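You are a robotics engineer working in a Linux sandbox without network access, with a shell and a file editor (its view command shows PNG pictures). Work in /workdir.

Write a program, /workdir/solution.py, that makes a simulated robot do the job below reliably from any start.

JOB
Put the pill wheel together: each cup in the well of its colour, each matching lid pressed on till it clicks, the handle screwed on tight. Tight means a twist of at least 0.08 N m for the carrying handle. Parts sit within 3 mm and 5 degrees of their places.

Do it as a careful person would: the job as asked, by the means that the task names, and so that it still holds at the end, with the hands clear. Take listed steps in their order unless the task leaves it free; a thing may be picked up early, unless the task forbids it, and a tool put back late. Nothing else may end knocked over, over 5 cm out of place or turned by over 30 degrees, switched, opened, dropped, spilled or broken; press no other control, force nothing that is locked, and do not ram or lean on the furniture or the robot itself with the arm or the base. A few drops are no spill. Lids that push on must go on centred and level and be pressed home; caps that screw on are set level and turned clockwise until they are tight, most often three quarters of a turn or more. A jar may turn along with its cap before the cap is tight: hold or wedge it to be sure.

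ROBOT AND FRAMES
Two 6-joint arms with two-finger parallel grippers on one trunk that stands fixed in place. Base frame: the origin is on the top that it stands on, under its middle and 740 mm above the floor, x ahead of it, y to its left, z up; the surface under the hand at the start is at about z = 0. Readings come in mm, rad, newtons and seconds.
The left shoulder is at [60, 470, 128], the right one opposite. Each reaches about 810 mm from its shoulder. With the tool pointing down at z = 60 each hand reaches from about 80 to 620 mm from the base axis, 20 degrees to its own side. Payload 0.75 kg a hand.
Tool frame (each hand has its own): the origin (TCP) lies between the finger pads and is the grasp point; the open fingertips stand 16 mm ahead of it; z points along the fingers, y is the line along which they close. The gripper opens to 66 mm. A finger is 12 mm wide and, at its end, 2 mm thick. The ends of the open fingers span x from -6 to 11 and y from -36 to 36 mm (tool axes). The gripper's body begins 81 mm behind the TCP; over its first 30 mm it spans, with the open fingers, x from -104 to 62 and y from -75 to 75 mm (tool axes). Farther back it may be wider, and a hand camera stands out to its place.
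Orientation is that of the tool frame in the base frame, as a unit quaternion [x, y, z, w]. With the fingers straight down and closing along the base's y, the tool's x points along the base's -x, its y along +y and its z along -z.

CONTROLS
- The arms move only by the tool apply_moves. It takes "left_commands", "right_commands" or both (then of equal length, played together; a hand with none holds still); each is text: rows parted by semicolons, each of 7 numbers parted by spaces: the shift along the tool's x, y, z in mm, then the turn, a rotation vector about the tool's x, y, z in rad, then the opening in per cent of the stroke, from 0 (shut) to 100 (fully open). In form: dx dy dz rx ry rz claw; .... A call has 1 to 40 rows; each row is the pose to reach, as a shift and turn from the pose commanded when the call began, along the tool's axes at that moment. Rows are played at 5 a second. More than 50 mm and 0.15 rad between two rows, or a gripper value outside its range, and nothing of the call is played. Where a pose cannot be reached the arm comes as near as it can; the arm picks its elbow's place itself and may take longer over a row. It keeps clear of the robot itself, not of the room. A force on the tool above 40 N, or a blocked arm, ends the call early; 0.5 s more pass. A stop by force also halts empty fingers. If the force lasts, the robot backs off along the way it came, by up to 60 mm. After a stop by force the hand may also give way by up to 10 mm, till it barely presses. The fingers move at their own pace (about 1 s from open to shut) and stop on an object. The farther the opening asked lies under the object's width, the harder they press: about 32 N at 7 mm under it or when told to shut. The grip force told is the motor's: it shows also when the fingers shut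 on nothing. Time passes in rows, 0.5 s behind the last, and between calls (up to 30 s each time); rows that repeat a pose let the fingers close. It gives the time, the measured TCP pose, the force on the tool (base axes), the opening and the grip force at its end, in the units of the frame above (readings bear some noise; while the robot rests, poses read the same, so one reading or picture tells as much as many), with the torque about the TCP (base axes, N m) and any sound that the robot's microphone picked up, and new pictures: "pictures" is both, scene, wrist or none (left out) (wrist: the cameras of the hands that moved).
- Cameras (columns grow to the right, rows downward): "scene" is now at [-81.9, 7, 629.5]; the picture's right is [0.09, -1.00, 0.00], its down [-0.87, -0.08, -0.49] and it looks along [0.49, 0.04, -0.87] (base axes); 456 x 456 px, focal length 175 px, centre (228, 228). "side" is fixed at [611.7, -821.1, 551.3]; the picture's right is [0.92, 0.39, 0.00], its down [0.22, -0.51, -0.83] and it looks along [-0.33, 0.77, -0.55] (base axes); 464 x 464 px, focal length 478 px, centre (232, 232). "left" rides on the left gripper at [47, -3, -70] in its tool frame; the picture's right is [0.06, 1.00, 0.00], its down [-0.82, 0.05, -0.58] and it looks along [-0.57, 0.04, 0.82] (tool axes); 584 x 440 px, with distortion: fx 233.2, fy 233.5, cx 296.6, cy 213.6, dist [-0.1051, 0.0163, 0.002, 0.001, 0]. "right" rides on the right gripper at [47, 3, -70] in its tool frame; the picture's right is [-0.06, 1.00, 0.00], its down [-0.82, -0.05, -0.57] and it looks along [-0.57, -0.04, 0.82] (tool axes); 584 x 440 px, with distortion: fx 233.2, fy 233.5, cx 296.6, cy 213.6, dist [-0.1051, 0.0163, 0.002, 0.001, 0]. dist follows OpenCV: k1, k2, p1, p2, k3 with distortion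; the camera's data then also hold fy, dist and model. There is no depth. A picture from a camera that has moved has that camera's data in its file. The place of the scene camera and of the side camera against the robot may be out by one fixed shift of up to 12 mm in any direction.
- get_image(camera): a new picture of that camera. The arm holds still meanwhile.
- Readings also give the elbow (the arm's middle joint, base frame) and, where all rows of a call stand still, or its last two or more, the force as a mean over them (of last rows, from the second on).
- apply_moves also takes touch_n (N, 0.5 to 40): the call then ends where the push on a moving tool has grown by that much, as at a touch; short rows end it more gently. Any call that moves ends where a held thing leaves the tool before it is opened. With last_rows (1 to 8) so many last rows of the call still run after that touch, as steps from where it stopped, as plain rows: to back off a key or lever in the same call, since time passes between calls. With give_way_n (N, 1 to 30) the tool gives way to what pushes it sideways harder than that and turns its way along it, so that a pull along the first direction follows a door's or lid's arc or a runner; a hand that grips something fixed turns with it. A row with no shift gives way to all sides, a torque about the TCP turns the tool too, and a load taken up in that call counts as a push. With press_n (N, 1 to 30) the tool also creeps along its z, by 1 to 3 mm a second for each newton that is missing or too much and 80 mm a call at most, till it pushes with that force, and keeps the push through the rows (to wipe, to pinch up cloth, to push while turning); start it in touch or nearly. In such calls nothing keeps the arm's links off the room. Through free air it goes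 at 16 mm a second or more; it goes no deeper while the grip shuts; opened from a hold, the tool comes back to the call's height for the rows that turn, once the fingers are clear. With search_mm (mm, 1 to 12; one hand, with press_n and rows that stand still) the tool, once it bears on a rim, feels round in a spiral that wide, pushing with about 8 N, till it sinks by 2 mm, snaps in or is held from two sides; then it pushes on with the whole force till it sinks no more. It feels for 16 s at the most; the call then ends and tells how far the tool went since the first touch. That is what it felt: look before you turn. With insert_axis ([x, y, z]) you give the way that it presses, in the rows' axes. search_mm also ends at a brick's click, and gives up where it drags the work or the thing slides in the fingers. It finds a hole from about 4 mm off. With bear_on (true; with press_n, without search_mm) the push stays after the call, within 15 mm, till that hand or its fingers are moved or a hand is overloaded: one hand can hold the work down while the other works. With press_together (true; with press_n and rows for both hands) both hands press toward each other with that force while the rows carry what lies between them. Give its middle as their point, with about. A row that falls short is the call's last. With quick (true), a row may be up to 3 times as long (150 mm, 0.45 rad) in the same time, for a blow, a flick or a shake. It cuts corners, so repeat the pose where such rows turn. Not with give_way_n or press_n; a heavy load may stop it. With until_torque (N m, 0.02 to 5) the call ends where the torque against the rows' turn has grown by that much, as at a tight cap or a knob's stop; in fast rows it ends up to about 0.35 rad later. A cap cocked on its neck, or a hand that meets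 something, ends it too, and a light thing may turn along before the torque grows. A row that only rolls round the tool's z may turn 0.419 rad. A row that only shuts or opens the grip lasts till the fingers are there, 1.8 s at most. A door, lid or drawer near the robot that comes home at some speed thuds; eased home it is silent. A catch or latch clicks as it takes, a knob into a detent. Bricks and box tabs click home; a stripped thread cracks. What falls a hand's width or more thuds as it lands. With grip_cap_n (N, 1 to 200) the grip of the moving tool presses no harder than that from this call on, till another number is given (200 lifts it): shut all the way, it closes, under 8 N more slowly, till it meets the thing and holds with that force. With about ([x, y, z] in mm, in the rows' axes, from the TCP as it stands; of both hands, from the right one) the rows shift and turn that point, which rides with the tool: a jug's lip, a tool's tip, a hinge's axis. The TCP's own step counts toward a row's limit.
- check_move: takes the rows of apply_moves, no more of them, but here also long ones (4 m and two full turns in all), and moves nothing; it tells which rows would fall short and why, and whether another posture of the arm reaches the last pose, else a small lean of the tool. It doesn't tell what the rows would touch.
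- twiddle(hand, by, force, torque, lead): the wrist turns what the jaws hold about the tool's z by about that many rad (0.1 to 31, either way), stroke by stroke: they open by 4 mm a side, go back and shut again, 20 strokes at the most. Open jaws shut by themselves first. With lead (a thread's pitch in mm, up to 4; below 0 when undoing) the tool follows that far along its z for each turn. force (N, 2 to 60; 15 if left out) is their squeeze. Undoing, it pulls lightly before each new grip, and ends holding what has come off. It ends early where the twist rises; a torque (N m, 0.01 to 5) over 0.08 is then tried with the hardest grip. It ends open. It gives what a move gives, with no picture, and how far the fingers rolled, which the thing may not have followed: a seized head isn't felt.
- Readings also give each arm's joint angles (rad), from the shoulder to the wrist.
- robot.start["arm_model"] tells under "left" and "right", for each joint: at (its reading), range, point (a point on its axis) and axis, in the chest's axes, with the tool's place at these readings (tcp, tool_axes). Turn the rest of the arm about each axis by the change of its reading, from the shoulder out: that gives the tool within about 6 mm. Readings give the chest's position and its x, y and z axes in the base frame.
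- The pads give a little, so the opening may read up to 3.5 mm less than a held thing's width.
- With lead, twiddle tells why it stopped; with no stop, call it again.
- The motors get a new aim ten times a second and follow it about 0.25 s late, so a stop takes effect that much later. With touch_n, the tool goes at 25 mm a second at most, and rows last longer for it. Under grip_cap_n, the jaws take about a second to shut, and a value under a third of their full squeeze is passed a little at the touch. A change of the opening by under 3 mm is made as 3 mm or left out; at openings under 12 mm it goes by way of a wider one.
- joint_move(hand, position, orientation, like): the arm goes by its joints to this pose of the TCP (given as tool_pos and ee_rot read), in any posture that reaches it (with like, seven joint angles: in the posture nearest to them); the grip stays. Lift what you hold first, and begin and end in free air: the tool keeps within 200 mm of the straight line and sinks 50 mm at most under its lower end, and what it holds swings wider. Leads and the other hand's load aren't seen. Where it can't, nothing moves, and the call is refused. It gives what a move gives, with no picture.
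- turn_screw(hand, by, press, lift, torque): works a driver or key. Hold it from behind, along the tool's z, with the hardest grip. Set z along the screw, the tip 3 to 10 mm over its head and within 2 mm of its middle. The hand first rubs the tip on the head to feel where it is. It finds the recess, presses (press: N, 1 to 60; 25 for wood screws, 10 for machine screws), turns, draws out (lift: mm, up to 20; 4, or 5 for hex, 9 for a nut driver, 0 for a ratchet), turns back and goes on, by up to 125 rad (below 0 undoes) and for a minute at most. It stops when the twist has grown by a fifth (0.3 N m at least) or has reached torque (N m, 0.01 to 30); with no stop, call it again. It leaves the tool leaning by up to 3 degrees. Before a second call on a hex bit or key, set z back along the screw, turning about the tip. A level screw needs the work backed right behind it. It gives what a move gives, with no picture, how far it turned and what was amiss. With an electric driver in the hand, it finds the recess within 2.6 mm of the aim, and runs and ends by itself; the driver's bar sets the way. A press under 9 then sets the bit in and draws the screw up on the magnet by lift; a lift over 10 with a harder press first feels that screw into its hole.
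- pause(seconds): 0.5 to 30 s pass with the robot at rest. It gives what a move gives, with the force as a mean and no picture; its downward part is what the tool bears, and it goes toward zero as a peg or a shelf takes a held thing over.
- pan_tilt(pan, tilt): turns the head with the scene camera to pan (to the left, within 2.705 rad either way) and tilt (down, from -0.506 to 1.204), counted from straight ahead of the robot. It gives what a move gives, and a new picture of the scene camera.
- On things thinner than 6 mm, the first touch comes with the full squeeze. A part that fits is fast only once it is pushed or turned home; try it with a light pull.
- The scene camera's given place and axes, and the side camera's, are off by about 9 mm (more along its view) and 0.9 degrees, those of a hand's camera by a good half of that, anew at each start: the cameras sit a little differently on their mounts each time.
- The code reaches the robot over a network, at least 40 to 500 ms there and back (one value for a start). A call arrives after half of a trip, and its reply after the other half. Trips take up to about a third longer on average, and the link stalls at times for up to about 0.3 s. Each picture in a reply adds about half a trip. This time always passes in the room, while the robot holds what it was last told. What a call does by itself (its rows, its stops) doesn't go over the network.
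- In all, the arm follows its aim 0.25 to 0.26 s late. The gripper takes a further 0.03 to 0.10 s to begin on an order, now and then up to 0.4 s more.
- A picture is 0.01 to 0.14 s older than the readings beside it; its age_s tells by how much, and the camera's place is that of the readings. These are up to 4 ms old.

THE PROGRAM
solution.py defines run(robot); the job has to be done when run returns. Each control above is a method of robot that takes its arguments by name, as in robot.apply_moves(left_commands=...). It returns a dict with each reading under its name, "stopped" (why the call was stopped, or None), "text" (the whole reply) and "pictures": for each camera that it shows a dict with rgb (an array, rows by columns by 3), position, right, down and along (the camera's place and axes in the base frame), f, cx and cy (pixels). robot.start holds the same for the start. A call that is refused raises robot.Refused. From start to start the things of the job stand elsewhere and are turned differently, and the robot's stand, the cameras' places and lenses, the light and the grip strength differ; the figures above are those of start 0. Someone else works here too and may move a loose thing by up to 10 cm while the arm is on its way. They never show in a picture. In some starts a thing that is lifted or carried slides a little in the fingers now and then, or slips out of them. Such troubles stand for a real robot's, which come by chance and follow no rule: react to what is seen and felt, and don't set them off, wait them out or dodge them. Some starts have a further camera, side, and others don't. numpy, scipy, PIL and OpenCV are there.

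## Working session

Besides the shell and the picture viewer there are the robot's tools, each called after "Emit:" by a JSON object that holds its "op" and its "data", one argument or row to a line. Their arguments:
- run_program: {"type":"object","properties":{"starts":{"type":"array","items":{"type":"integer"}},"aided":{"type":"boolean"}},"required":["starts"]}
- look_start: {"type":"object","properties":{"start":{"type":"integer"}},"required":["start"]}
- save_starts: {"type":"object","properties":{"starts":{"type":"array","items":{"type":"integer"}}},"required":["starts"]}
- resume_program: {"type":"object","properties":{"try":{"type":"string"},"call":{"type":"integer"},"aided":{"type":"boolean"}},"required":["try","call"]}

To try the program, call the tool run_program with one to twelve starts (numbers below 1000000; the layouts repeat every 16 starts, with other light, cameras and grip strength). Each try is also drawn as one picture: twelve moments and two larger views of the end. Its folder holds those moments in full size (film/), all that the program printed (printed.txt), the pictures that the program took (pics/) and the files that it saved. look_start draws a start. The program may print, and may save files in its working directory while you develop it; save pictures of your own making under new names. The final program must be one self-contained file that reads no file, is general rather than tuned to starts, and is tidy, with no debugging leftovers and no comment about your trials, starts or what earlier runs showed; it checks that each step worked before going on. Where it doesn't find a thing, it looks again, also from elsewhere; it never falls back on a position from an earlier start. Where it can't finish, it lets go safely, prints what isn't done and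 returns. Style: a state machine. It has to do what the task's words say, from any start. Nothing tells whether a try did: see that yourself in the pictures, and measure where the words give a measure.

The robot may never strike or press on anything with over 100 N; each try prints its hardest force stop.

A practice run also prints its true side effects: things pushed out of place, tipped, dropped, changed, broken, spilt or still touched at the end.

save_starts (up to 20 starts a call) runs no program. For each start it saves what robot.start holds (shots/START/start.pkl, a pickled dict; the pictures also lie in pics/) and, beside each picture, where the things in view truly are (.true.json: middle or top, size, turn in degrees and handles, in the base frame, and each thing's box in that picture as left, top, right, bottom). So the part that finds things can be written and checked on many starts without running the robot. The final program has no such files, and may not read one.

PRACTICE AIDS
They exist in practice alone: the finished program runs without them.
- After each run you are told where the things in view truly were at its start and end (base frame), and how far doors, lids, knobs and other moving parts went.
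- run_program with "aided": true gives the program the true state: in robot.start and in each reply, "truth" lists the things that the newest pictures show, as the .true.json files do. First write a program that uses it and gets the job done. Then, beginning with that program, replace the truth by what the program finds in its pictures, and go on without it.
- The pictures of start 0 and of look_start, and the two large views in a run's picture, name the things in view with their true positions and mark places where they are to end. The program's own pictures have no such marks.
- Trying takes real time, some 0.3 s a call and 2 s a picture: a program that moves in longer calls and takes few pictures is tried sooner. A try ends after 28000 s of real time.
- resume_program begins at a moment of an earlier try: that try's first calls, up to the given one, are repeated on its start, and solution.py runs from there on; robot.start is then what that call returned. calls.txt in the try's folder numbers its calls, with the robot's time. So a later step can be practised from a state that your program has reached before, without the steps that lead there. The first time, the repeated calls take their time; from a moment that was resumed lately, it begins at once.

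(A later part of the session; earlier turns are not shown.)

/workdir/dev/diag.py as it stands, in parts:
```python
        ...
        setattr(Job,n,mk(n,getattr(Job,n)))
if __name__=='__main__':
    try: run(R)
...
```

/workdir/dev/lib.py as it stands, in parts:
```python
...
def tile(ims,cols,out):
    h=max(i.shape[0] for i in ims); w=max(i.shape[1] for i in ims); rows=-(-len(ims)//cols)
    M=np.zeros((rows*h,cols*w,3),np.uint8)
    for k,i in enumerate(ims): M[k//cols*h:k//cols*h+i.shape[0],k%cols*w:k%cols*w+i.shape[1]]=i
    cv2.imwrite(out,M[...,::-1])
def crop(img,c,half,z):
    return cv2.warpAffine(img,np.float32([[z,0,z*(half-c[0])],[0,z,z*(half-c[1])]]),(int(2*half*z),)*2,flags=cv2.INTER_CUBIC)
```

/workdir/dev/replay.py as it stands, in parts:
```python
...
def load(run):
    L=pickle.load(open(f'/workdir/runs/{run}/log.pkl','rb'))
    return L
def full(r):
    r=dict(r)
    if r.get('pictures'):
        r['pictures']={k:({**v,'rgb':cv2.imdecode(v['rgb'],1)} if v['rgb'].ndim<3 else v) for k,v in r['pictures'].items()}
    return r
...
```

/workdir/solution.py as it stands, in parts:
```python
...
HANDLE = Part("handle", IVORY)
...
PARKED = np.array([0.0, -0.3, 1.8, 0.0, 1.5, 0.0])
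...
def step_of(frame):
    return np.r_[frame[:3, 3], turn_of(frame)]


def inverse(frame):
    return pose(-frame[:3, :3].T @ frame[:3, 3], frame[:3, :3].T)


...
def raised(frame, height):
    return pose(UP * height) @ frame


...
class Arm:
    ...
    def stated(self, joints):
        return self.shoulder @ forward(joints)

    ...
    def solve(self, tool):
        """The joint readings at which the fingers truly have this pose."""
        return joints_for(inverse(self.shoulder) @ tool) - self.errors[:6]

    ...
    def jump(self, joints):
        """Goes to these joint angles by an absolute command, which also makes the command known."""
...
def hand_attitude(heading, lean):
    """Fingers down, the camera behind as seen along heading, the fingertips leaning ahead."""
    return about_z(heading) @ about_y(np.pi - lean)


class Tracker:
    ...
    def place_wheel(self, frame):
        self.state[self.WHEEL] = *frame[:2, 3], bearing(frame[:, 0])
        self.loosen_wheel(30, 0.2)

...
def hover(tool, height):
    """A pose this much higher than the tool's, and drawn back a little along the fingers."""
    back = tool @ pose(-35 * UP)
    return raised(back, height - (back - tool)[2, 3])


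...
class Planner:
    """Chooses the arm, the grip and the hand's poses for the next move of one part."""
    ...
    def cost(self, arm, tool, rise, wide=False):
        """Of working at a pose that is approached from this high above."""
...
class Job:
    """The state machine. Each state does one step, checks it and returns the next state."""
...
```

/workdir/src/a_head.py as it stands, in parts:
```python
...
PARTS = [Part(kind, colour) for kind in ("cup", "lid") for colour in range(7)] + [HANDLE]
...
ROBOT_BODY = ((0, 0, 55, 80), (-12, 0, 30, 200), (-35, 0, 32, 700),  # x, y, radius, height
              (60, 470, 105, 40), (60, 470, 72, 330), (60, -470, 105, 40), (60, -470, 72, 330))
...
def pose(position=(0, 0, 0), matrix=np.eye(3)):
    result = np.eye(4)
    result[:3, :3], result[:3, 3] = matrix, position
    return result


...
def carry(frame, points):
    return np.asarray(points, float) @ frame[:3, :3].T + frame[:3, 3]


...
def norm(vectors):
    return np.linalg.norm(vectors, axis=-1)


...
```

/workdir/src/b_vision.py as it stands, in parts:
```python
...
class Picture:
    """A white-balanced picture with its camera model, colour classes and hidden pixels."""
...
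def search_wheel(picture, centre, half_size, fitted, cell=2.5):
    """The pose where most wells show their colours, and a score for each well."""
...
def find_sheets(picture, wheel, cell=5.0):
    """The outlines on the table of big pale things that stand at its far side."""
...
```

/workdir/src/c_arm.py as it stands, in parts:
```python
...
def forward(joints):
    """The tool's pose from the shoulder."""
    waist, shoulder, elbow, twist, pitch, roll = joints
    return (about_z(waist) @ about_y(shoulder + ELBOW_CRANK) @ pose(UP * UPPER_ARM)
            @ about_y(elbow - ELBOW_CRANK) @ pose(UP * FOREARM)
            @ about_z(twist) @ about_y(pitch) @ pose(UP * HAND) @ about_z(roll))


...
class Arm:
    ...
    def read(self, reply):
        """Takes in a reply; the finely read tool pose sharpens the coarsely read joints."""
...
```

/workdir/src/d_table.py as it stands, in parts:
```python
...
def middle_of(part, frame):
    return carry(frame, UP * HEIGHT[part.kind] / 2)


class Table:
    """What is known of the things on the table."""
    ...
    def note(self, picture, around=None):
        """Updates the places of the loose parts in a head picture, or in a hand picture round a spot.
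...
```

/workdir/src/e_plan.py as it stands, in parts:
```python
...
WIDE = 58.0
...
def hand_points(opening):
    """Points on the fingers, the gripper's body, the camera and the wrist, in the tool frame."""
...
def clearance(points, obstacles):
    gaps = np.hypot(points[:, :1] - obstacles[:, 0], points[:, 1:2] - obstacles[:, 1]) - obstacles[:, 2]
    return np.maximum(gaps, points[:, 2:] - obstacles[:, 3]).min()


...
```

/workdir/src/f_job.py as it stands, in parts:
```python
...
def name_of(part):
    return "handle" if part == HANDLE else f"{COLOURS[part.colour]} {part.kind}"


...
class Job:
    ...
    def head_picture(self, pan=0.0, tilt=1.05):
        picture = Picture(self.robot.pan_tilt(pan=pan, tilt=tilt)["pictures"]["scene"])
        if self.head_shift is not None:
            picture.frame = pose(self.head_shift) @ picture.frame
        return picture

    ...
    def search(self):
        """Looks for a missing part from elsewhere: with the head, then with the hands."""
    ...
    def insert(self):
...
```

```bash
cd /workdir && cat dev/t3.py dev/lib.py dev/logger.py dev/build.sh; ls shots | tr '\n' ' '; ls shots/100 shots/100/pics; ls runs | tail -12
```

```text
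exec(open('dev/lib.py').read())
import time
NAME={'cup':'pill cup','lid':'pill cup lid','handle':'carrying handle'}
class TT:
    def wheel(s): return s.W
def truth(D,part):
    d=[d for d in D if d['cam']=='scene'][0]
    return np.array(thing(d,NAME[part.kind])[max(part.colour,0)]['centre'],float)
for r in SURVEYS:
    t0=time.time(); D=pics(r)
    d=[d for d in D if d['cam']=='scene'][0]; p=P(d)
    W,sc=search_wheel(p,(290,0),260,set()); tw=np.array(thing(d,'pill wheel')[0]['centre'],float)
    sh=pose(np.r_[tw[:2]-W[:2,3],0]); p.frame=sh@p.frame
    T=TT(); T.W=sh@W; tb=Table(T); tb.sheets=find_sheets(p,T.W)
    seen=tb.note(p)
    e=[norm(middle_of(k,f)-truth(D,k)) for k,f in tb.loose.items()]
    print(r[4:],'w%.2f'%np.median(sc),[np.r_[h[:,0].min(),h[:,1].min(),h[:,1].max()].tolist() for h in tb.sheets],len(seen),'max %.0f'%max(e),'%.1fs'%(time.time()-t0),end=' | ')
    hd=tb.loose[HANDLE][:3,2]
    for d in D:
        if d['cam']=='scene': continue
        t0=time.time(); seen=tb.note(P(d),d['tool'][:3,3])
        e=[norm(middle_of(k,tb.loose[k])-truth(D,k)) for k in seen]
        print('%d%s:%.0f%s'%(len(seen),'h'*(HANDLE in seen),max(e+[0]),'L'*sum(tb.loose[k][2,2]<0.9 for k in seen if k!=HANDLE)),end=' ')
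    print('dir %.2f'%(hd@tb.loose[HANDLE][:3,2]),'%.1fs'%(time.time()-t0))
import pickle,glob,sys,numpy as np,cv2
for f in ('a_head','b_vision','c_arm','d_table','e_plan','f_job'): exec(open(f'/workdir/src/{f}.py').read())
np.set_printoptions(precision=1,suppress=True,linewidth=200)
def pics(run): return pickle.load(open(f'/workdir/runs/{run}/pics.pkl','rb'))
def P(d):
    p=Picture(d['data'],d['frame'])
    if d['frame'] is not None: p.hide_fingers(d['tool'],d['opening'])
    return p
def thing(d,name): return [t for t in d['truth'] if t['name']==name]
SURVEYS=[f'014_start{s}' for s in range(8)]+[f'015_start{s}' for s in range(8,16)]
def tile(ims,cols,out):
    h=max(i.shape[0] for i in ims); w=max(i.shape[1] for i in ims); rows=-(-len(ims)//cols)
    M=np.zeros((rows*h,cols*w,3),np.uint8)
    for k,i in enumerate(ims): M[k//cols*h:k//cols*h+i.shape[0],k%cols*w:k%cols*w+i.shape[1]]=i
    cv2.imwrite(out,M[...,::-1])
def crop(img,c,half,z):
    return cv2.warpAffine(img,np.float32([[z,0,z*(half-c[0])],[0,z,z*(half-c[1])]]),(int(2*half*z),)*2,flags=cv2.INTER_CUBIC)


# ---- development only
import pickle as _pickle, traceback as _traceback, time as _time
class _Logged:
    def __init__(self, robot):
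        self._robot, self.start, self.Refused, self.log = robot, robot.start, robot.Refused, []
        self.log.append(("start", {}, robot.start))
    def __getattr__(self, name):
        method = getattr(self._robot, name)
        def call(**kw):
            try:
                reply = method(**kw)
            except self._robot.Refused as e:
                self.log.append((name, kw, {"refused": str(e)})); raise
            slim = dict(reply)
            if reply.get("pictures"):
                slim["pictures"] = {k: {**v, "rgb": cv2.imencode(".png", v["rgb"])[1]} for k, v in reply["pictures"].items()}
            self.log.append((name, kw, slim))
            return reply
        return call
_trace = []
_STATES = "prepare calibrate survey choose search approach grasp lift back_off set_down put_aside deliver insert press release screw tighten next_stroke regrip recover finish inspect tamp carry_to_spot start_thread leave_handle back_out fish".split()
def _wrap(name):
    original = getattr(Job, name)
    def state(self):
        if name != "choose":
            _trace.append("%d t%.0f %s %s %s" % (len(self.robot.log), next((r["t"] for _, _, r in reversed(self.robot.log) if "t" in r), 0), name, self.part and name_of(self.part), self.arm and self.arm.name))
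        return original(self)
    state.__name__ = name
    setattr(Job, name, state)
for _name in _STATES:
    if hasattr(Job, _name): _wrap(_name)
_run = run
def run(robot):
    logged = _Logged(robot)
    t0 = _time.process_time()
    try:
        _run(logged)
    except Exception:
        print(_traceback.format_exc())
    finally:
        _pickle.dump(logged.log, open("log.pkl", "wb"))
        open("trace.txt", "w").write("\n".join(_trace) + "\n")
        print("calls", len(logged.log), "cpu %.0f" % (_time.process_time() - t0), dict(Counter(s.split()[2] for s in _trace)))
#!/bin/bash
# usage: build.sh [driver...]   (dev build with logger)
cd /workdir; cat src/[a-z]_*.py "$@" dev/logger.py > solution.py; python3 -m py_compile solution.py && wc -l solution.py
0 1 10 100 101 102 103 104 105 106 107 108 109 11 110 111 112 113 114 115 116 117 118 119 12 120 121 122 123 124 125 126 127 128 129 13 130 131 132 133 134 135 136 137 138 139 14 15 2 3 4 5 6 7 8 9 shots/100:
pics
start.pkl

shots/100/pics:
000_left.json
000_left.png
000_left.true.json
000_right.json
000_right.png
000_right.true.json
000_scene.json
000_scene.png
000_scene.true.json
000_side.json
000_side.png
000_side.true.json
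018_start3
018_start4
019_start39
019_start40
019_start41
019_start42
019_start43
019_start44
019_start45
019_start46
019_start47
019_start48
```

```bash
cd /workdir && cat dev/replay.py dev/d.sh dev/show.py dev/t5.py dev/scr.py; python3 -c "
import json
d=json.load(open('shots/100/pics/000_scene.true.json')); print(json.dumps(d)[:1500])"
```

```text
import pickle, cv2, numpy as np
class End(BaseException): pass
class Refused(Exception): pass
def load(run):
    L=pickle.load(open(f'/workdir/runs/{run}/log.pkl','rb'))
    return L
def full(r):
    r=dict(r)
    if r.get('pictures'):
        r['pictures']={k:({**v,'rgb':cv2.imdecode(v['rgb'],1)} if v['rgb'].ndim<3 else v) for k,v in r['pictures'].items()}
    return r
class Replay:
    Refused=Refused
    def __init__(s,run,stop=None):
        s.L=load(run); s.start=s.L[0][2]; s.i=0; s.stop=stop
    def __getattr__(s,name):
        def call(**kw):
            s.i+=1
            if s.i>=len(s.L) or (s.stop and s.i>s.stop): raise End('end')
            n,k,r=s.L[s.i]
            if n!=name: raise End(f'diverged at {s.i}: {name} vs {n}')
            if 'refused' in r: raise Refused(r['refused'])
            return full(r)
        return call
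#!/bin/bash
python3 dev/diag.py "$@" 2>&1 | sed -e 's/tool //; s/TRUE mid-seat/T/; s/est-true/e/; s/ W \[.*\] [-0-9.]* / /; s/  */ /g; s/\[ /[/g' | cut -c1-190
"""show.py RUN out cols scale call... : pictures of these calls (centre crop if scale>1)"""
import sys; sys.path.insert(0,'dev')
from replay import *
from mont import mont
L=load(sys.argv[1]); ims=[];lab=[]; z=float(sys.argv[4])
for c in map(int,sys.argv[5:]):
    for k,v in (full(L[c][2]).get('pictures') or {}).items():
        im=v['rgb'][...,::-1].copy()
        if z>1 and k!='scene':
            h,w=int(220/z),int(292/z); cy=int(np.clip(215,h,440-h)); im=im[cy-h:cy+h,292-w:292+w]
        ims.append(np.ascontiguousarray(im)); lab.append(f'{c} {k}')
mont(ims,sys.argv[2],int(sys.argv[3]),z,lab)
exec(open('dev/lib.py').read())
import time,json
sys.path.insert(0,'dev'); from replay import *
NAME={'cup':'pill cup','lid':'pill cup lid','handle':'carrying handle'}
for r in SURVEYS:
    D=pics(r); d=[d for d in D if d['cam']=='scene'][0]; p=P(d); job=Job(Replay(r))
    for a in job.arms: a.joints=PARKED.copy()
    W,sc=search_wheel(p,(290,0),260,set()); tw=np.array(thing(d,'pill wheel')[0]['centre'],float)
    sh=pose(np.r_[tw[:2]-W[:2,3],0]); p.frame=sh@p.frame; job.tracker.place_wheel(sh@W); tb=job.table; tb.sheets=find_sheets(p,sh@W); tb.note(p)
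    out=[]; t0=time.time()
    for part in PARTS:
        job.part=part; s=''
        for k in range(4):
            m=job.planner().move(tb.loose[part])
            if not m: s+='NONE'; break
            s+='%s%d/%d'%(m.arm.name[0],round(np.degrees(np.arctan2(-m.grip[0,2],-m.grip[2,2])*-1)),m.cost)
            if m.spot is None: break
            s+='>'; tb.loose[part]=job.planner().placing(m.arm,m.grip,m.spot)[1]@m.grip
        out.append(s); tb.fitted.add(part); tb.loose.pop(part)
    tb.fitted.discard(HANDLE); st=job.planner().best_stroke()
    print(r[9:],' '.join(out),'stroke',st.arm.name,'%.1f lean %.2f'%(st.angle,np.arccos(-st.tool[2,2])),'%.0fs'%(time.time()-t0))
import sys; sys.path.insert(0,'dev')
from replay import *
run=sys.argv[1]; L=load(run); T=[l.split() for l in open(f'runs/{run}/trace.txt')]
st={int(t[0]):t for t in T}; first=min(int(t[0]) for t in T if t[2]=='screw'); cur=None; out=''
for i in range(first,len(L)):
    n,k,r=L[i]
    if i in st:
        cur=st[i]; out+='\n%d %s %s:'%(i,cur[2],cur[-1]) if cur[2] in('screw','tighten') else ''
    if cur[2] in ('screw','tighten') and 'truth' in r:
        h=cur[-1]; H=[t for t in r['truth'] if 'handle' in t['name']]; W=[t for t in r['truth'] if 'wheel' in t['name']]
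        s=' %.2f'%r[h+'_torque'][2]
        if i in st or i+1 in st or cur[2]=='screw': s+='(y%d z%d w%d F%.0f q%.2f%s)'%(H[0]['yaw'],H[0]['centre'][2],W[0]['yaw'],r[h+'_contact_force'][2],r[h+'_joint angles'][6],' STOP' if r['stopped'] else '')
        out+=s
print(out)
{"time_s": 0.0, "things": [{"name": "pill wheel", "centre": [257.0, -35.0, 11.0], "size": [210.0, 210.0, 21.0], "yaw": -95.0, "tilt": 0, "foot_top_z": [0.0, 21.0], "box": [191, 171, 249, 222]}, {"name": "pill cup", "centre": [279.0, 291.0, 20.0], "size": [36.0, 36.0, 40.0], "yaw": -116.0, "tilt": 0, "foot_top_z": [0.0, 40.0], "box": [119, 192, 135, 206]}, {"name": "pill cup", "centre": [493.0, 199.0, 20.0], "size": [36.0, 36.0, 40.0], "yaw": 176.0, "tilt": 0, "foot_top_z": [0.0, 40.0], "box": [147, 141, 159, 155]}, {"name": "pill cup", "centre": [418.0, 9.0, 20.0], "size": [36.0, 36.0, 40.0], "yaw": 107.0, "tilt": 0, "foot_top_z": [0.0, 40.0], "box": [198, 151, 208, 165]}, {"name": "pill cup", "centre": [116.0, 256.0, 20.0], "size": [36.0, 36.0, 40.0], "yaw": 7.0, "tilt": 0, "foot_top_z": [0.0, 40.0], "box": [127, 234, 144, 248]}, {"name": "pill cup", "centre": [236.0, 193.0, 20.0], "size": [36.0, 36.0, 40.0], "yaw": 151.0, "tilt": 0, "foot_top_z": [0.0, 40.0], "box": [148, 199, 162, 213]}, {"name": "pill cup", "centre": [200.0, 119.0, 20.0], "size": [36.0, 36.0, 40.0], "yaw": -107.0, "tilt": 0, "foot_top_z": [0.0, 40.0], "box": [170, 206, 183, 220]}, {"name": "pill cup", "centre": [362.0, 125.0, 20.0], "size": [36.0, 36.0, 40.0], "yaw": 27.0, "tilt": 0, "foot_top_z": [0.0, 40.0], "box": [167, 167, 180, 181]}, {"name": "pill cup lid", "centre": [222.0, -233.0, 7.0], "size": [42.0, 42.0, 13.0], "yaw": 154.0, "tilt": 0, "foot_top_z": [0.0, 13.0], "box": [269, 191, 282, 203]}, {
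```

```bash
cd /workdir && cat > dev/t9.py <<'EOF'
"""finder on head pictures: shots and logged runs"""
exec(open('dev/lib.py').read())
import time,json,os
sys.path.insert(0,'dev'); from replay import *
NAME={'cup':'pill cup','lid':'pill cup lid','handle':'carrying handle'}
class TT:
    def wheel(s): return s.W
def cases():
    for s in list(range(100,140))+list(range(16)):
        st=pickle.load(open(f'shots/{s}/start.pkl','rb'))
        yield str(s),st['pictures']['scene'],json.load(open(f'shots/{s}/pics/000_scene.true.json'))['things'],True
    for r in sorted(glob.glob('runs/019_*'))+sorted(glob.glob('runs/02*')):
        r=r[5:]
        if not os.path.exists(f'runs/{r}/log.pkl'): continue
        L=load(r); c=[x for x in L if x[0]=='pan_tilt']
        if len(c)>2 and 'truth' in c[2][2]: c=full(c[2][2]); yield r,c['pictures']['scene'],c['truth'],False
def evaluate(name,data,things,arms):
    p=Picture(data); tw=[t for t in things if t['name']=='pill wheel']
    W,sc=search_wheel(p,(300,0),300,set())
    tw=np.array(tw[0]['centre'],float); sh=pose(np.r_[tw[:2]-W[:2,3],0]); p.frame=sh@p.frame
    T=TT(); T.W=sh@W; tb=Table(T); tb.sheets=find_sheets(p,T.W); tb.note(p); out=[]
    for kind in NAME:
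        tr=[t for t in things if t['name']==NAME[kind]]; ps=[q for q in PARTS if q.kind==kind]
        if len(tr)!=len(ps): out.append(f'({kind} truth {len(tr)})'); 
        for k,q in enumerate(ps):
            if q not in tb.loose: out.append('-'+name_of(q).replace(' ','_')); continue
            cs=np.array([t['centre'] for t in ([tr[k]] if len(tr)==len(ps) else tr)],float).reshape(-1,3)
            e=norm((cs-middle_of(q,tb.loose[q]))[:,:2]).min() if len(cs) else 999
            if e>30: out.append('!%s:%d'%(name_of(q).replace(' ','_'),e))
    return p,tb,out,'w%.2f sh%d'%(np.median(sc),norm(sh[:3,3]))
if __name__=='__main__':
    n=0
    for name,data,things,arms in cases():
        if len(sys.argv)>1 and name not in sys.argv[1:]: continue
        p,tb,out,w=evaluate(name,data,things,arms); n+=sum(o[0]!='(' for o in out)
        if out: print(name,'L%d'%p.level,w,' '.join(out))
    print('bad',n)
EOF
time python3 dev/t9.py
```

```text
107 L166 w0.51 sh4 -blue_lid
112 L141 w0.41 sh32 -purple_cup
123 L113 w0.65 sh5 -blue_lid
128 L121 w0.50 sh6 -red_lid
130 L161 w0.47 sh4 -blue_lid
7 L123 w0.73 sh29 -handle
15 L155 w0.51 sh21 -purple_cup
019_start47 L155 w0.55 sh7 -orange_lid
019_start48 L168 w0.59 sh12 -purple_lid
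bad 9
real	1m16.642s
user	1m12.828s
sys	0m3.070s
```

```bash
cd /workdir && cat > dev/t10.py <<'EOF'
exec(open('dev/t9.py').read().split("if __name__")[0])
ims=[]
for name,data,things,arms in cases():
    if name not in sys.argv[1:]: continue
    p,tb,out,w=evaluate(name,data,things,arms)
    for o in out:
        if o[0]=='(': continue
        nm=o[1:].split(':')[0]; q=[q for q in PARTS if name_of(q).replace(' ','_')==nm][0]
        t=[t for t in things if t['name']==NAME[q.kind]][max(q.colour,0)]; b=t['box']; c=((b[0]+b[2])/2,(b[1]+b[3])/2)
        im=crop(p.rgb.clip(0,255).astype(np.uint8),c,30,4); cv2.putText(im,name+' '+o,(2,12),0,0.4,(255,0,255),1); ims.append(im)
        x,y=map(int,c); print(name,o,t['centre'],'sat',p.saturation[y,x-6:x+7].round(2).tolist().__repr__()[:0],(100*p.saturation[y,x-7:x+8]).astype(int),'val',p.value[y,x].round(),'hid',p.hidden[y,x])
tile(ims,5,'/tmp/a.png')
EOF
python3 dev/t10.py 107 112 123 128 130 7 15 019_start47 019_start48
```

```text
107 -blue_lid [564.0, -372.0, 7.0] sat  [ 0  7 25 51 51 38 17 11 11  4  1  3  2  2  0] val 243.0 hid 0Traceback (most recent call last):
  File "/workdir/dev/t10.py", line 9, in <module>
    t=[t for t in things if t['name']==NAME[q.kind]][max(q.colour,0)]; b=t['box']; c=((b[0]+b[2])/2,(b[1]+b[3])/2)
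                                                                         ~^^^^^^^
KeyError: 'box'
```

View /tmp/a.png

```text
The path /tmp/a.png does not exist. Please provide a valid path.
```

```bash
cd /workdir && sed -i "s/b=t\['box'\]; c=((b\[0\]+b\[2\])\/2,(b\[1\]+b\[3\])\/2)/c=p.project(np.array(t['centre'],float))/" dev/t10.py && python3 dev/t10.py 107 112 123 128 130 7 15 019_start47 019_start48
```

```text
107 -blue_lid [564.0, -372.0, 7.0] sat  [ 6 23 47 52 42 19 11 10  5  2  3  5 10  7  1] val 175.0 hid 0
112 -purple_cup [516.0, 275.0, 20.0] sat  [ 0  1  7 19 33 38 36 25 12  8  7  8  2  0  0] val 45.0 hid 0
123 -blue_lid [564.0, -372.0, 7.0] sat  [ 2  2  3  5  5  9 17 21 25 29 37 48 52 44 24] val 60.0 hid 0
128 -red_lid [579.0, -352.0, 7.0] sat  [ 4  6  5 12 22 17  3  3  6  6  6  7  8 13 19] val 38.0 hid 0
130 -blue_lid [524.0, 14.0, 7.0] sat  [ 1  5 18 37 48 39 22 17 18 20 14  5  2  1  3] val 272.0 hid 0
7 -handle [487.0, -247.0, 16.0] sat  [0 0 1 0 2 3 3 4 4 5 5 4 4 4 5] val 154.0 hid 0
15 -purple_cup [363.0, 337.0, 20.0] sat  [ 2  1  2  3  4  4  5  6  6  6  5  7 10  5  3] val 51.0 hid 0
019_start47 -orange_lid [59.0, -134.0, 7.0] sat  [32 28 25 21 16 10  8  7  5  6  9 14 17 19 19] val 210.0 hid 0
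019_start48 -purple_lid [119.0, -194.0, 7.0] sat  [ 0  1  6 17 18 20 22 22 18 11  9 10 18 21 21] val 233.0 hid 0
```

View /tmp/a.png

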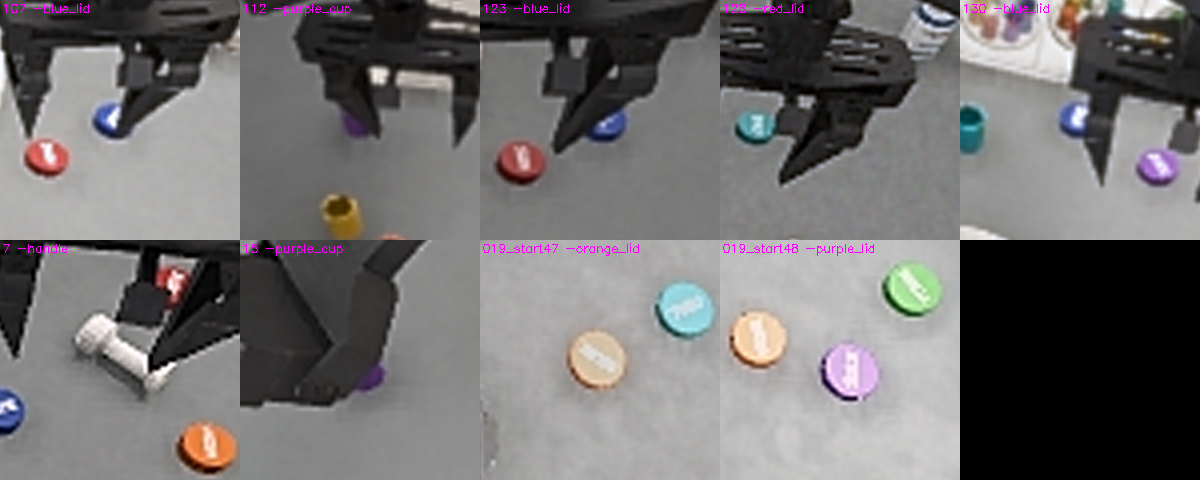

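```bash
cd /workdir && python3 - <<'EOF'
exec(open('dev/lib.py').read())
sys.path.insert(0,'dev'); from replay import *
for run in sorted(glob.glob('runs/01[6-9]*')):
    try: L=load(run[5:])
    except Exception as e: continue
    n=0
    for i,(nm,k,r) in enumerate(L):
        t=r.get('text','') or r.get('refused','')
        if 'reach' in t and nm!='start':
            n+=1
            if n<3:
                h='right' if 'right_commands' in k else 'left'
                print(run,i,nm,[l for l in t.split('\n') if 'reach' in l][0][:400],r.get(h+'_tool_pos'),r.get(h+'_ee_rot'),r.get(h+'_joint angles'))
    if n: print(run,n)
EOF
```

```text
runs/019_start47 330 apply_moves right hand out of reach, approached as far as the arm can: row 2 (row 2: the arm would meet the robot's body; short by 11.0 mm and 0.017 rad) [195.7, -447.9, 82.6] [-0.244, 0.956, -0.039, -0.159] [0.267, -0.38, 0.0, 2.501, -0.073, 1.342, -0.204]
runs/019_start47 337 apply_moves right hand out of reach, approached as far as the arm can: row 2 (row 2: the arm would meet the robot's body; short by 8.0 mm and 0.017 rad) [196.1, -447.8, 79.5] [-0.243, 0.956, -0.04, -0.16] [0.269, -0.368, 0.0, 2.505, -0.075, 1.33, -0.199]
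runs/019_start47 10
```

```bash
cd /workdir && cat > dev/x_check.py <<'EOF'


def run(robot):
    import pickle
    job = Job(robot); rng = np.random.default_rng(1)
    for arm in job.arms: arm.jump(PARKED)
    arm = job.arms[1]; job.tracker.place_wheel(pose([2000, 0, 0])); out = []
    pl = Planner(job.arms, job.table, HANDLE, [])
    while len(out) < 700:
        if len(out) % 3 == 2: p = np.array([rng.uniform(20, 200), rng.uniform(-260, 100), rng.uniform(10, 30)])
        else:
            r, a = rng.uniform(115, 260), rng.uniform(-1.0, 1.9)
            p = np.array([60 + r * np.cos(a), -470 + r * np.sin(a), rng.uniform(10, 30)])
        tool = pose(p) @ hand_attitude(rng.uniform(-np.pi, np.pi), rng.choice([0, 0, 0.15, 0.3, -0.3, 0.5, -0.5, 0.7, -0.7]))
        if pl.cost(arm, tool, 70, True) > 60: continue
        way = [arm.solve(hover(tool, 70)), arm.solve(raised(tool, 70)), arm.solve(tool)]
        rows = list(np.linspace(arm.aim, way[0], 9)[1:]) + list(np.linspace(way[0], way[1], 3)[1:]) + list(np.linspace(way[1], way[2], 6)[1:])
        origin = inverse(arm.stated(arm.aim))
        text = ";".join(" ".join(f"{v:.5f}" for v in [*step_of(origin @ arm.stated(row)), 88]) for row in rows)
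        try: t = robot.check_move(right_commands=text)["text"]
        except robot.Refused as e: t = "refused " + str(e)
        out.append((np.array(rows), t))
    pickle.dump((arm.shoulder, out), open("check.pkl", "wb"))
    print(Counter(t[:25] for _, t in out))
EOF
cp solution.py /tmp/solution_dev_keep.py; cat src/[a-z]_*.py dev/x_check.py > solution.py
```

```text
(no output)
```

Emit:
{"op": "run_program", "data": {
  "starts": [0]
}}

```text
start 0: the program ran to its end; ended at 79 s after 702 calls; force stops 0; side effects: none; picture: runs/022_start0/film.png
truly, at the start (base frame, mm): pill wheel middle [326.0, -21.0, 11.0], turned 100.0 degrees; pill cup middle [188.0, 183.0, 20.0], turned -118.0 degrees; pill cup middle [310.0, 187.0, 20.0], turned -37.0 degrees; pill cup middle [361.0, 253.0, 20.0], turned 29.0 degrees; pill cup middle [239.0, 414.0, 20.0], turned 25.0 degrees; pill cup middle [303.0, 379.0, 20.0], turned 116.0 degrees; pill cup middle [188.0, 265.0, 20.0], turned -61.0 degrees; pill cup middle [516.0, 275.0, 20.0], turned -74.0 degrees; pill cup lid middle [579.0, -352.0, 7.0], turned 150.0 degrees; pill cup lid middle [144.0, -125.0, 7.0], turned -174.0 degrees; pill cup lid middle [127.0, -333.0, 7.0], turned -3.0 degrees; pill cup lid middle [187.0, -256.0, 7.0], turned -150.0 degrees; pill cup lid middle [555.0, -250.0, 7.0], turned 178.0 degrees; pill cup lid middle [487.0, -164.0, 7.0], turned -168.0 degrees; pill cup lid middle [118.0, -194.0, 7.0], turned -10.0 degrees; carrying handle middle [366.0, -295.0, 16.0], turned -96.0 degrees
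truly, at the end (base frame, mm): pill wheel middle [326.0, -21.0, 11.0], turned 100.0 degrees; pill cup middle [188.0, 183.0, 20.0], turned -118.0 degrees; pill cup middle [310.0, 187.0, 20.0], turned -37.0 degrees; pill cup middle [361.0, 253.0, 20.0], turned 29.0 degrees; pill cup middle [239.0, 414.0, 20.0], turned 25.0 degrees; pill cup middle [303.0, 379.0, 20.0], turned 116.0 degrees; pill cup middle [188.0, 265.0, 20.0], turned -61.0 degrees; pill cup middle [516.0, 275.0, 20.0], turned -74.0 degrees; pill cup lid middle [579.0, -352.0, 7.0], turned 150.0 degrees; pill cup lid middle [144.0, -125.0, 7.0], turned -174.0 degrees; pill cup lid middle [127.0, -333.0, 7.0], turned -3.0 degrees; pill cup lid middle [187.0, -256.0, 7.0], turned -150.0 degrees; pill cup lid middle [555.0, -250.0, 7.0], turned 178.0 degrees; pill cup lid middle [487.0, -164.0, 7.0], turned -168.0 degrees; pill cup lid middle [118.0, -194.0, 7.0], turned -10.0 degrees; carrying handle middle [366.0, -295.0, 16.0], turned -96.0 degrees
Counter({'every row is in reach': 580, 'right hand would fall sho': 120})
```

```bash
cd /workdir && cp /tmp/solution_dev_keep.py solution.py && python3 - <<'EOF'
exec(open('dev/lib.py').read())
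import re
sh,out=pickle.load(open('runs/022_start0/check.pkl','rb'))
bad=[t for _,t in out if not t.startswith('every')]
for t in bad[:4]: print(t[:500],'\n')
print(Counter(re.findall(r'\(row \d+: ([a-z \']+)',' '.join(bad))))
EOF
```

```text
right hand would fall short: row 8, 9, 10, 11, 12, 13, 14, 15 (row 8: joint 6 at its end (1 is at the shoulder); short by 13.0 mm and 1.1 rad; another posture of the arm reaches the last pose) 

right hand would fall short: row 12, 13, 14, 15 (row 12: the arm would meet the robot's body; short by 6.0 mm and 0.0 rad; no clear posture reaches the last pose from here; it does with the tool turned by [-0.175, 0.157, 0.122] rad about the base axes) 

right hand would fall short: row 10, 11, 12, 13, 14, 15 (row 10: the arm would meet the robot's body; short by 9.0 mm and 0.0 rad; no clear posture reaches the last pose from here; it does with the tool turned by [-0.175, 0.157, 0.122] rad about the base axes) 

right hand would fall short: row 7, 8, 9, 10, 11, 12, 13, 14, 15 (row 7: joint 6 at its end (1 is at the shoulder); short by 20.0 mm and 1.815 rad; another posture of the arm reaches the last pose) 

Counter({'joint ': 75, "the arm would meet the robot's body": 45})
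```

```bash
cd /workdir && python3 - <<'EOF'
exec(open('dev/lib.py').read())
import re
sys.path.insert(0,'dev'); from replay import *
n=0
for run in sorted(glob.glob('runs/01[6-9]*')):
    try: L=load(run[5:])
    except Exception as e: continue
    for i,(nm,k,r) in enumerate(L):
        if 'refused' in r: print('REF',run,i,nm,r['refused'][:200])
        if nm=='apply_moves':
            t=k.get('left_commands') or k.get('right_commands'); R=np.array([[float(v) for v in row.split()] for row in t.split(';')])
            if len(R)>1 and norm(np.diff(R[:,3:6],axis=0)).max()>1:
                n+=1
                if n<4: print(run,i,len(R),r.get('stopped'),r['t']-L[i-1][2]['t'])
print(n)
sh,out=pickle.load(open('runs/022_start0/check.pkl','rb'))
H=hand_points(WIDE); ok=[];bad=[]
for rows,t in out:
    m=re.search(r'\(row (\d+): ([a-z \']+)',t); first=int(m.group(1))-1 if m else 99
    for j,q in enumerate(rows):
        if j<7: continue
        if j<first: ok.append(q)
        elif j==first and 'body' in m.group(2): bad.append(q)
    if m and first<7 and 'body' in m.group(2): bad.append(rows[first])
pickle.dump((sh,np.array(ok),np.array(bad)),open('/tmp/okbad.pkl','wb'))
B=np.array(ROBOT_BODY,float)
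def gaps(q):
    P=carry(sh@forward(q),H); return clearance(P,B[:3]),clearance(P,B[5:])
g=np.array([gaps(q) for q in ok]); print(len(ok),'ok pct',np.percentile(g,[0,1,5],axis=0).T)
for q in bad:
    T=sh@forward(q); print(np.array(gaps(q)).round(),T[:3,3].round(),(q*100).round(),round(norm(T[:2,3]-sh[:2,3])))
EOF
```

```text
runs/016_start0 119 37 None 8.199999999999989
runs/016_start0 453 40 None 15.200000000000045
runs/016_start0 458 40 None 9.100000000000023
143
4875 ok pct [[ 1.4  7.9 23.8]
 [ 1.   5.5 14.8]]
[292.  23.] [ 172. -341.   59.] [ 33. -30. 259.  49. 115.  80.] 171
[446.  33.] [ 185. -516.   91.] [-50. -27. 243.  10. 147.  17.] 134
[490.   6.] [ 175. -596.   36.] [-56. -24. 258. -27. 103. 245.] 170
[434.   7.] [ 213. -498.   82.] [ -81.  -22.  252.   48.  140. -258.] 156
[293.  22.] [ 244. -433.   24.] [ 72. -21. 268. -64.  90. 226.] 187
[441.   9.] [ 207. -522.   95.] [-100.  -29.  252.   51.  144. -250.] 156
[358.  16.] [ 222. -536.   32.] [ 32. -11. 265. -69. 110. -58.] 175
[234.  17.] [ 216. -414.   76.] [106. -27. 259. -60. 131. 246.] 166
[401.   7.] [ 221. -473.   60.] [ -2. -50. 264.  -0. 101. 125.] 161
[243.  21.] [ 215. -415.   45.] [ 87.  -3. 249. -45. 129. -43.] 164
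[338.  17.] [ 233. -455.   41.] [  -9.  -42.  267.   20.   88. -154.] 173
[449.   9.] [ 183. -571.   83.] [-107.  -55.  261.   33.  116. -189.] 159
[460.  10.] [ 201. -562.   34.] [ -99.  -12.  254.   39.  113. -260.] 169
[153.   7.] [  36. -326.   34.] [174. -49. 273.   0.  90. -28.] 146
[136.  14.] [  69. -308.   53.] [196. -22. 254. -39. 120. -60.] 162
[407.  13.] [ 216. -515.   63.] [-28. -51. 263.  -0. 102. 175.] 163
[202.  20.] [ 205. -383.   40.] [117.  -8. 257. -57. 120. -52.] 169
[  4. 234.] [199. -75.  29.] [154.  46. 179. -77. 116. -99.] 419
[296.  21.] [ 250. -427.   19.] [ 74. -24. 273. -74.  79. 212.] 195
[377.  11.] [ 282. -512.   22.] [  -8.  -31.  270.  -26.   49. -252.] 226
[129.  15.] [  48. -269.   23.] [ 114.  -28.  274.   77.   75. -201.] 201
[246.   4.] [ 185. -352.   36.] [ 75. -39. 266.  -0.  87. 101.] 172
[406.   9.] [ 173. -512.   94.] [-37. -49. 253.   1. 140.   2.] 121
[404.  21.] [ 243. -548.   20.] [ 10. -23. 272. -74.  79. 212.] 199
[454.   1.] [ 182. -556.   99.] [-38. -44. 248. -18. 135. -57.] 150
[239.  16.] [ 151. -323.   56.] [  44.  -38.  267.   57.  106. -217.] 173
[462.  23.] [ 210. -554.   48.] [-83. -33. 260.  32. 103.  93.] 172
[246.  20.] [ 189. -360.   48.] [  70.  -44.  264.    0.   94. -146.] 169
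[388.  17.] [ 202. -551.   69.] [ 13. -19. 255. -53. 132. -58.] 164
[129.  12.] [ 108. -316.   25.] [176. -15. 262. -45. 105. -61.] 161
[325.  10.] [ 247. -491.   28.] [ 58. -10. 267. -78. 103. -63.] 188
[364.   5.] [ 230. -483.   38.] [  -7.  -40.  266.    0.   89. -107.] 170
[337.  22.] [ 212. -382.   46.] [ 17. -40. 266.  38.  95. 123.] 175
[388.   8.] [ 223. -481.   18.] [-13. -47. 280.   8.  67. -38.] 163
[237.  21.] [ 194. -357.   35.] [101. -28. 261. -33.  97. 224.] 175
[432.  22.] [ 225. -537.   32.] [-39. -35. 264.  -0.  85. 183.] 179
[225.  23.] [ 200. -402.   85.] [ 97. -16. 244. -40. 146. -47.] 155
[392.  12.] [ 223. -507.   53.] [ -39.  -41.  261.   16.  102. -214.] 167
[229.  18.] [ 122. -310.   27.] [ 57.  -2. 258.  59. 114.  50.] 172
[425.  22.] [ 217. -533.   46.] [-38. -43. 264.  -0.  93. 154.] 169
[336.  13.] [ 240. -485.   34.] [ 49. -33. 274. -67.  90. 214.] 180
[227.  18.] [ 181. -353.   41.] [109. -31. 261. -31. 101. 227.] 168
[409.   7.] [ 211. -527.   53.] [ -9. -32. 257. -24. 112. -67.] 161
[258.   3.] [ 154. -301.   21.] [ 55. -28. 275.  75.  77. 108.] 194
[475.  11.] [ 186. -576.   44.] [-45. -27. 256. -23. 108. -61.] 165
```

```bash
cd /workdir && python3 - <<'EOF'
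exec(open('dev/lib.py').read())
sh,ok,bad=pickle.load(open('/tmp/okbad.pkl','rb'))
TO=np.array([sh@forward(q) for q in ok]); TB=np.array([sh@forward(q) for q in bad])
keep=norm(TB[:,:2,3]-sh[:2,3])<300; TB=TB[keep]
near=norm(TO[:,:2,3]-sh[:2,3])<300; TO=TO[near]
print(len(TO),len(TB))
def dist(T,p,top,cx=0):
    P=T[:,:3,:3]@p+T[:,:3,3]; d=norm(P[:,:2]-sh[:2,3]-[cx,0]); return np.hypot(d,np.maximum(P[:,2]-top,0))
res=[]
for z in range(-200,20,10):
  for x in (-40,-20,0,20):
    for top in (0,50,90,128,160,200,400):
      for cx in (-20,0,20):
        o,b=dist(TO,np.array([x,0,z]),top,cx),dist(TB,np.array([x,0,z]),top,cx)
        res.append(((o<b.max()).mean(),z,x,top,cx,b.min(),b.max(),o.min()))
for r in sorted(res)[:8]: print(np.round(r,3).tolist())
EOF
```

```text
3821 44
[0.096, -70.0, -20.0, 90.0, 0.0, 165.818, 193.101, 168.974]
[0.106, -80.0, -20.0, 90.0, 0.0, 167.24, 197.252, 170.251]
[0.111, -70.0, 0.0, 50.0, 20.0, 138.469, 190.27, 144.792]
[0.115, -60.0, -20.0, 50.0, 0.0, 171.299, 202.628, 172.818]
[0.116, -80.0, 0.0, 50.0, 20.0, 140.098, 195.644, 147.21]
[0.117, -50.0, -20.0, 50.0, 0.0, 168.986, 199.136, 171.247]
[0.121, -50.0, 0.0, 0.0, 20.0, 152.014, 205.049, 159.037]
[0.126, -80.0, 0.0, 50.0, 0.0, 158.99, 208.882, 160.437]
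```

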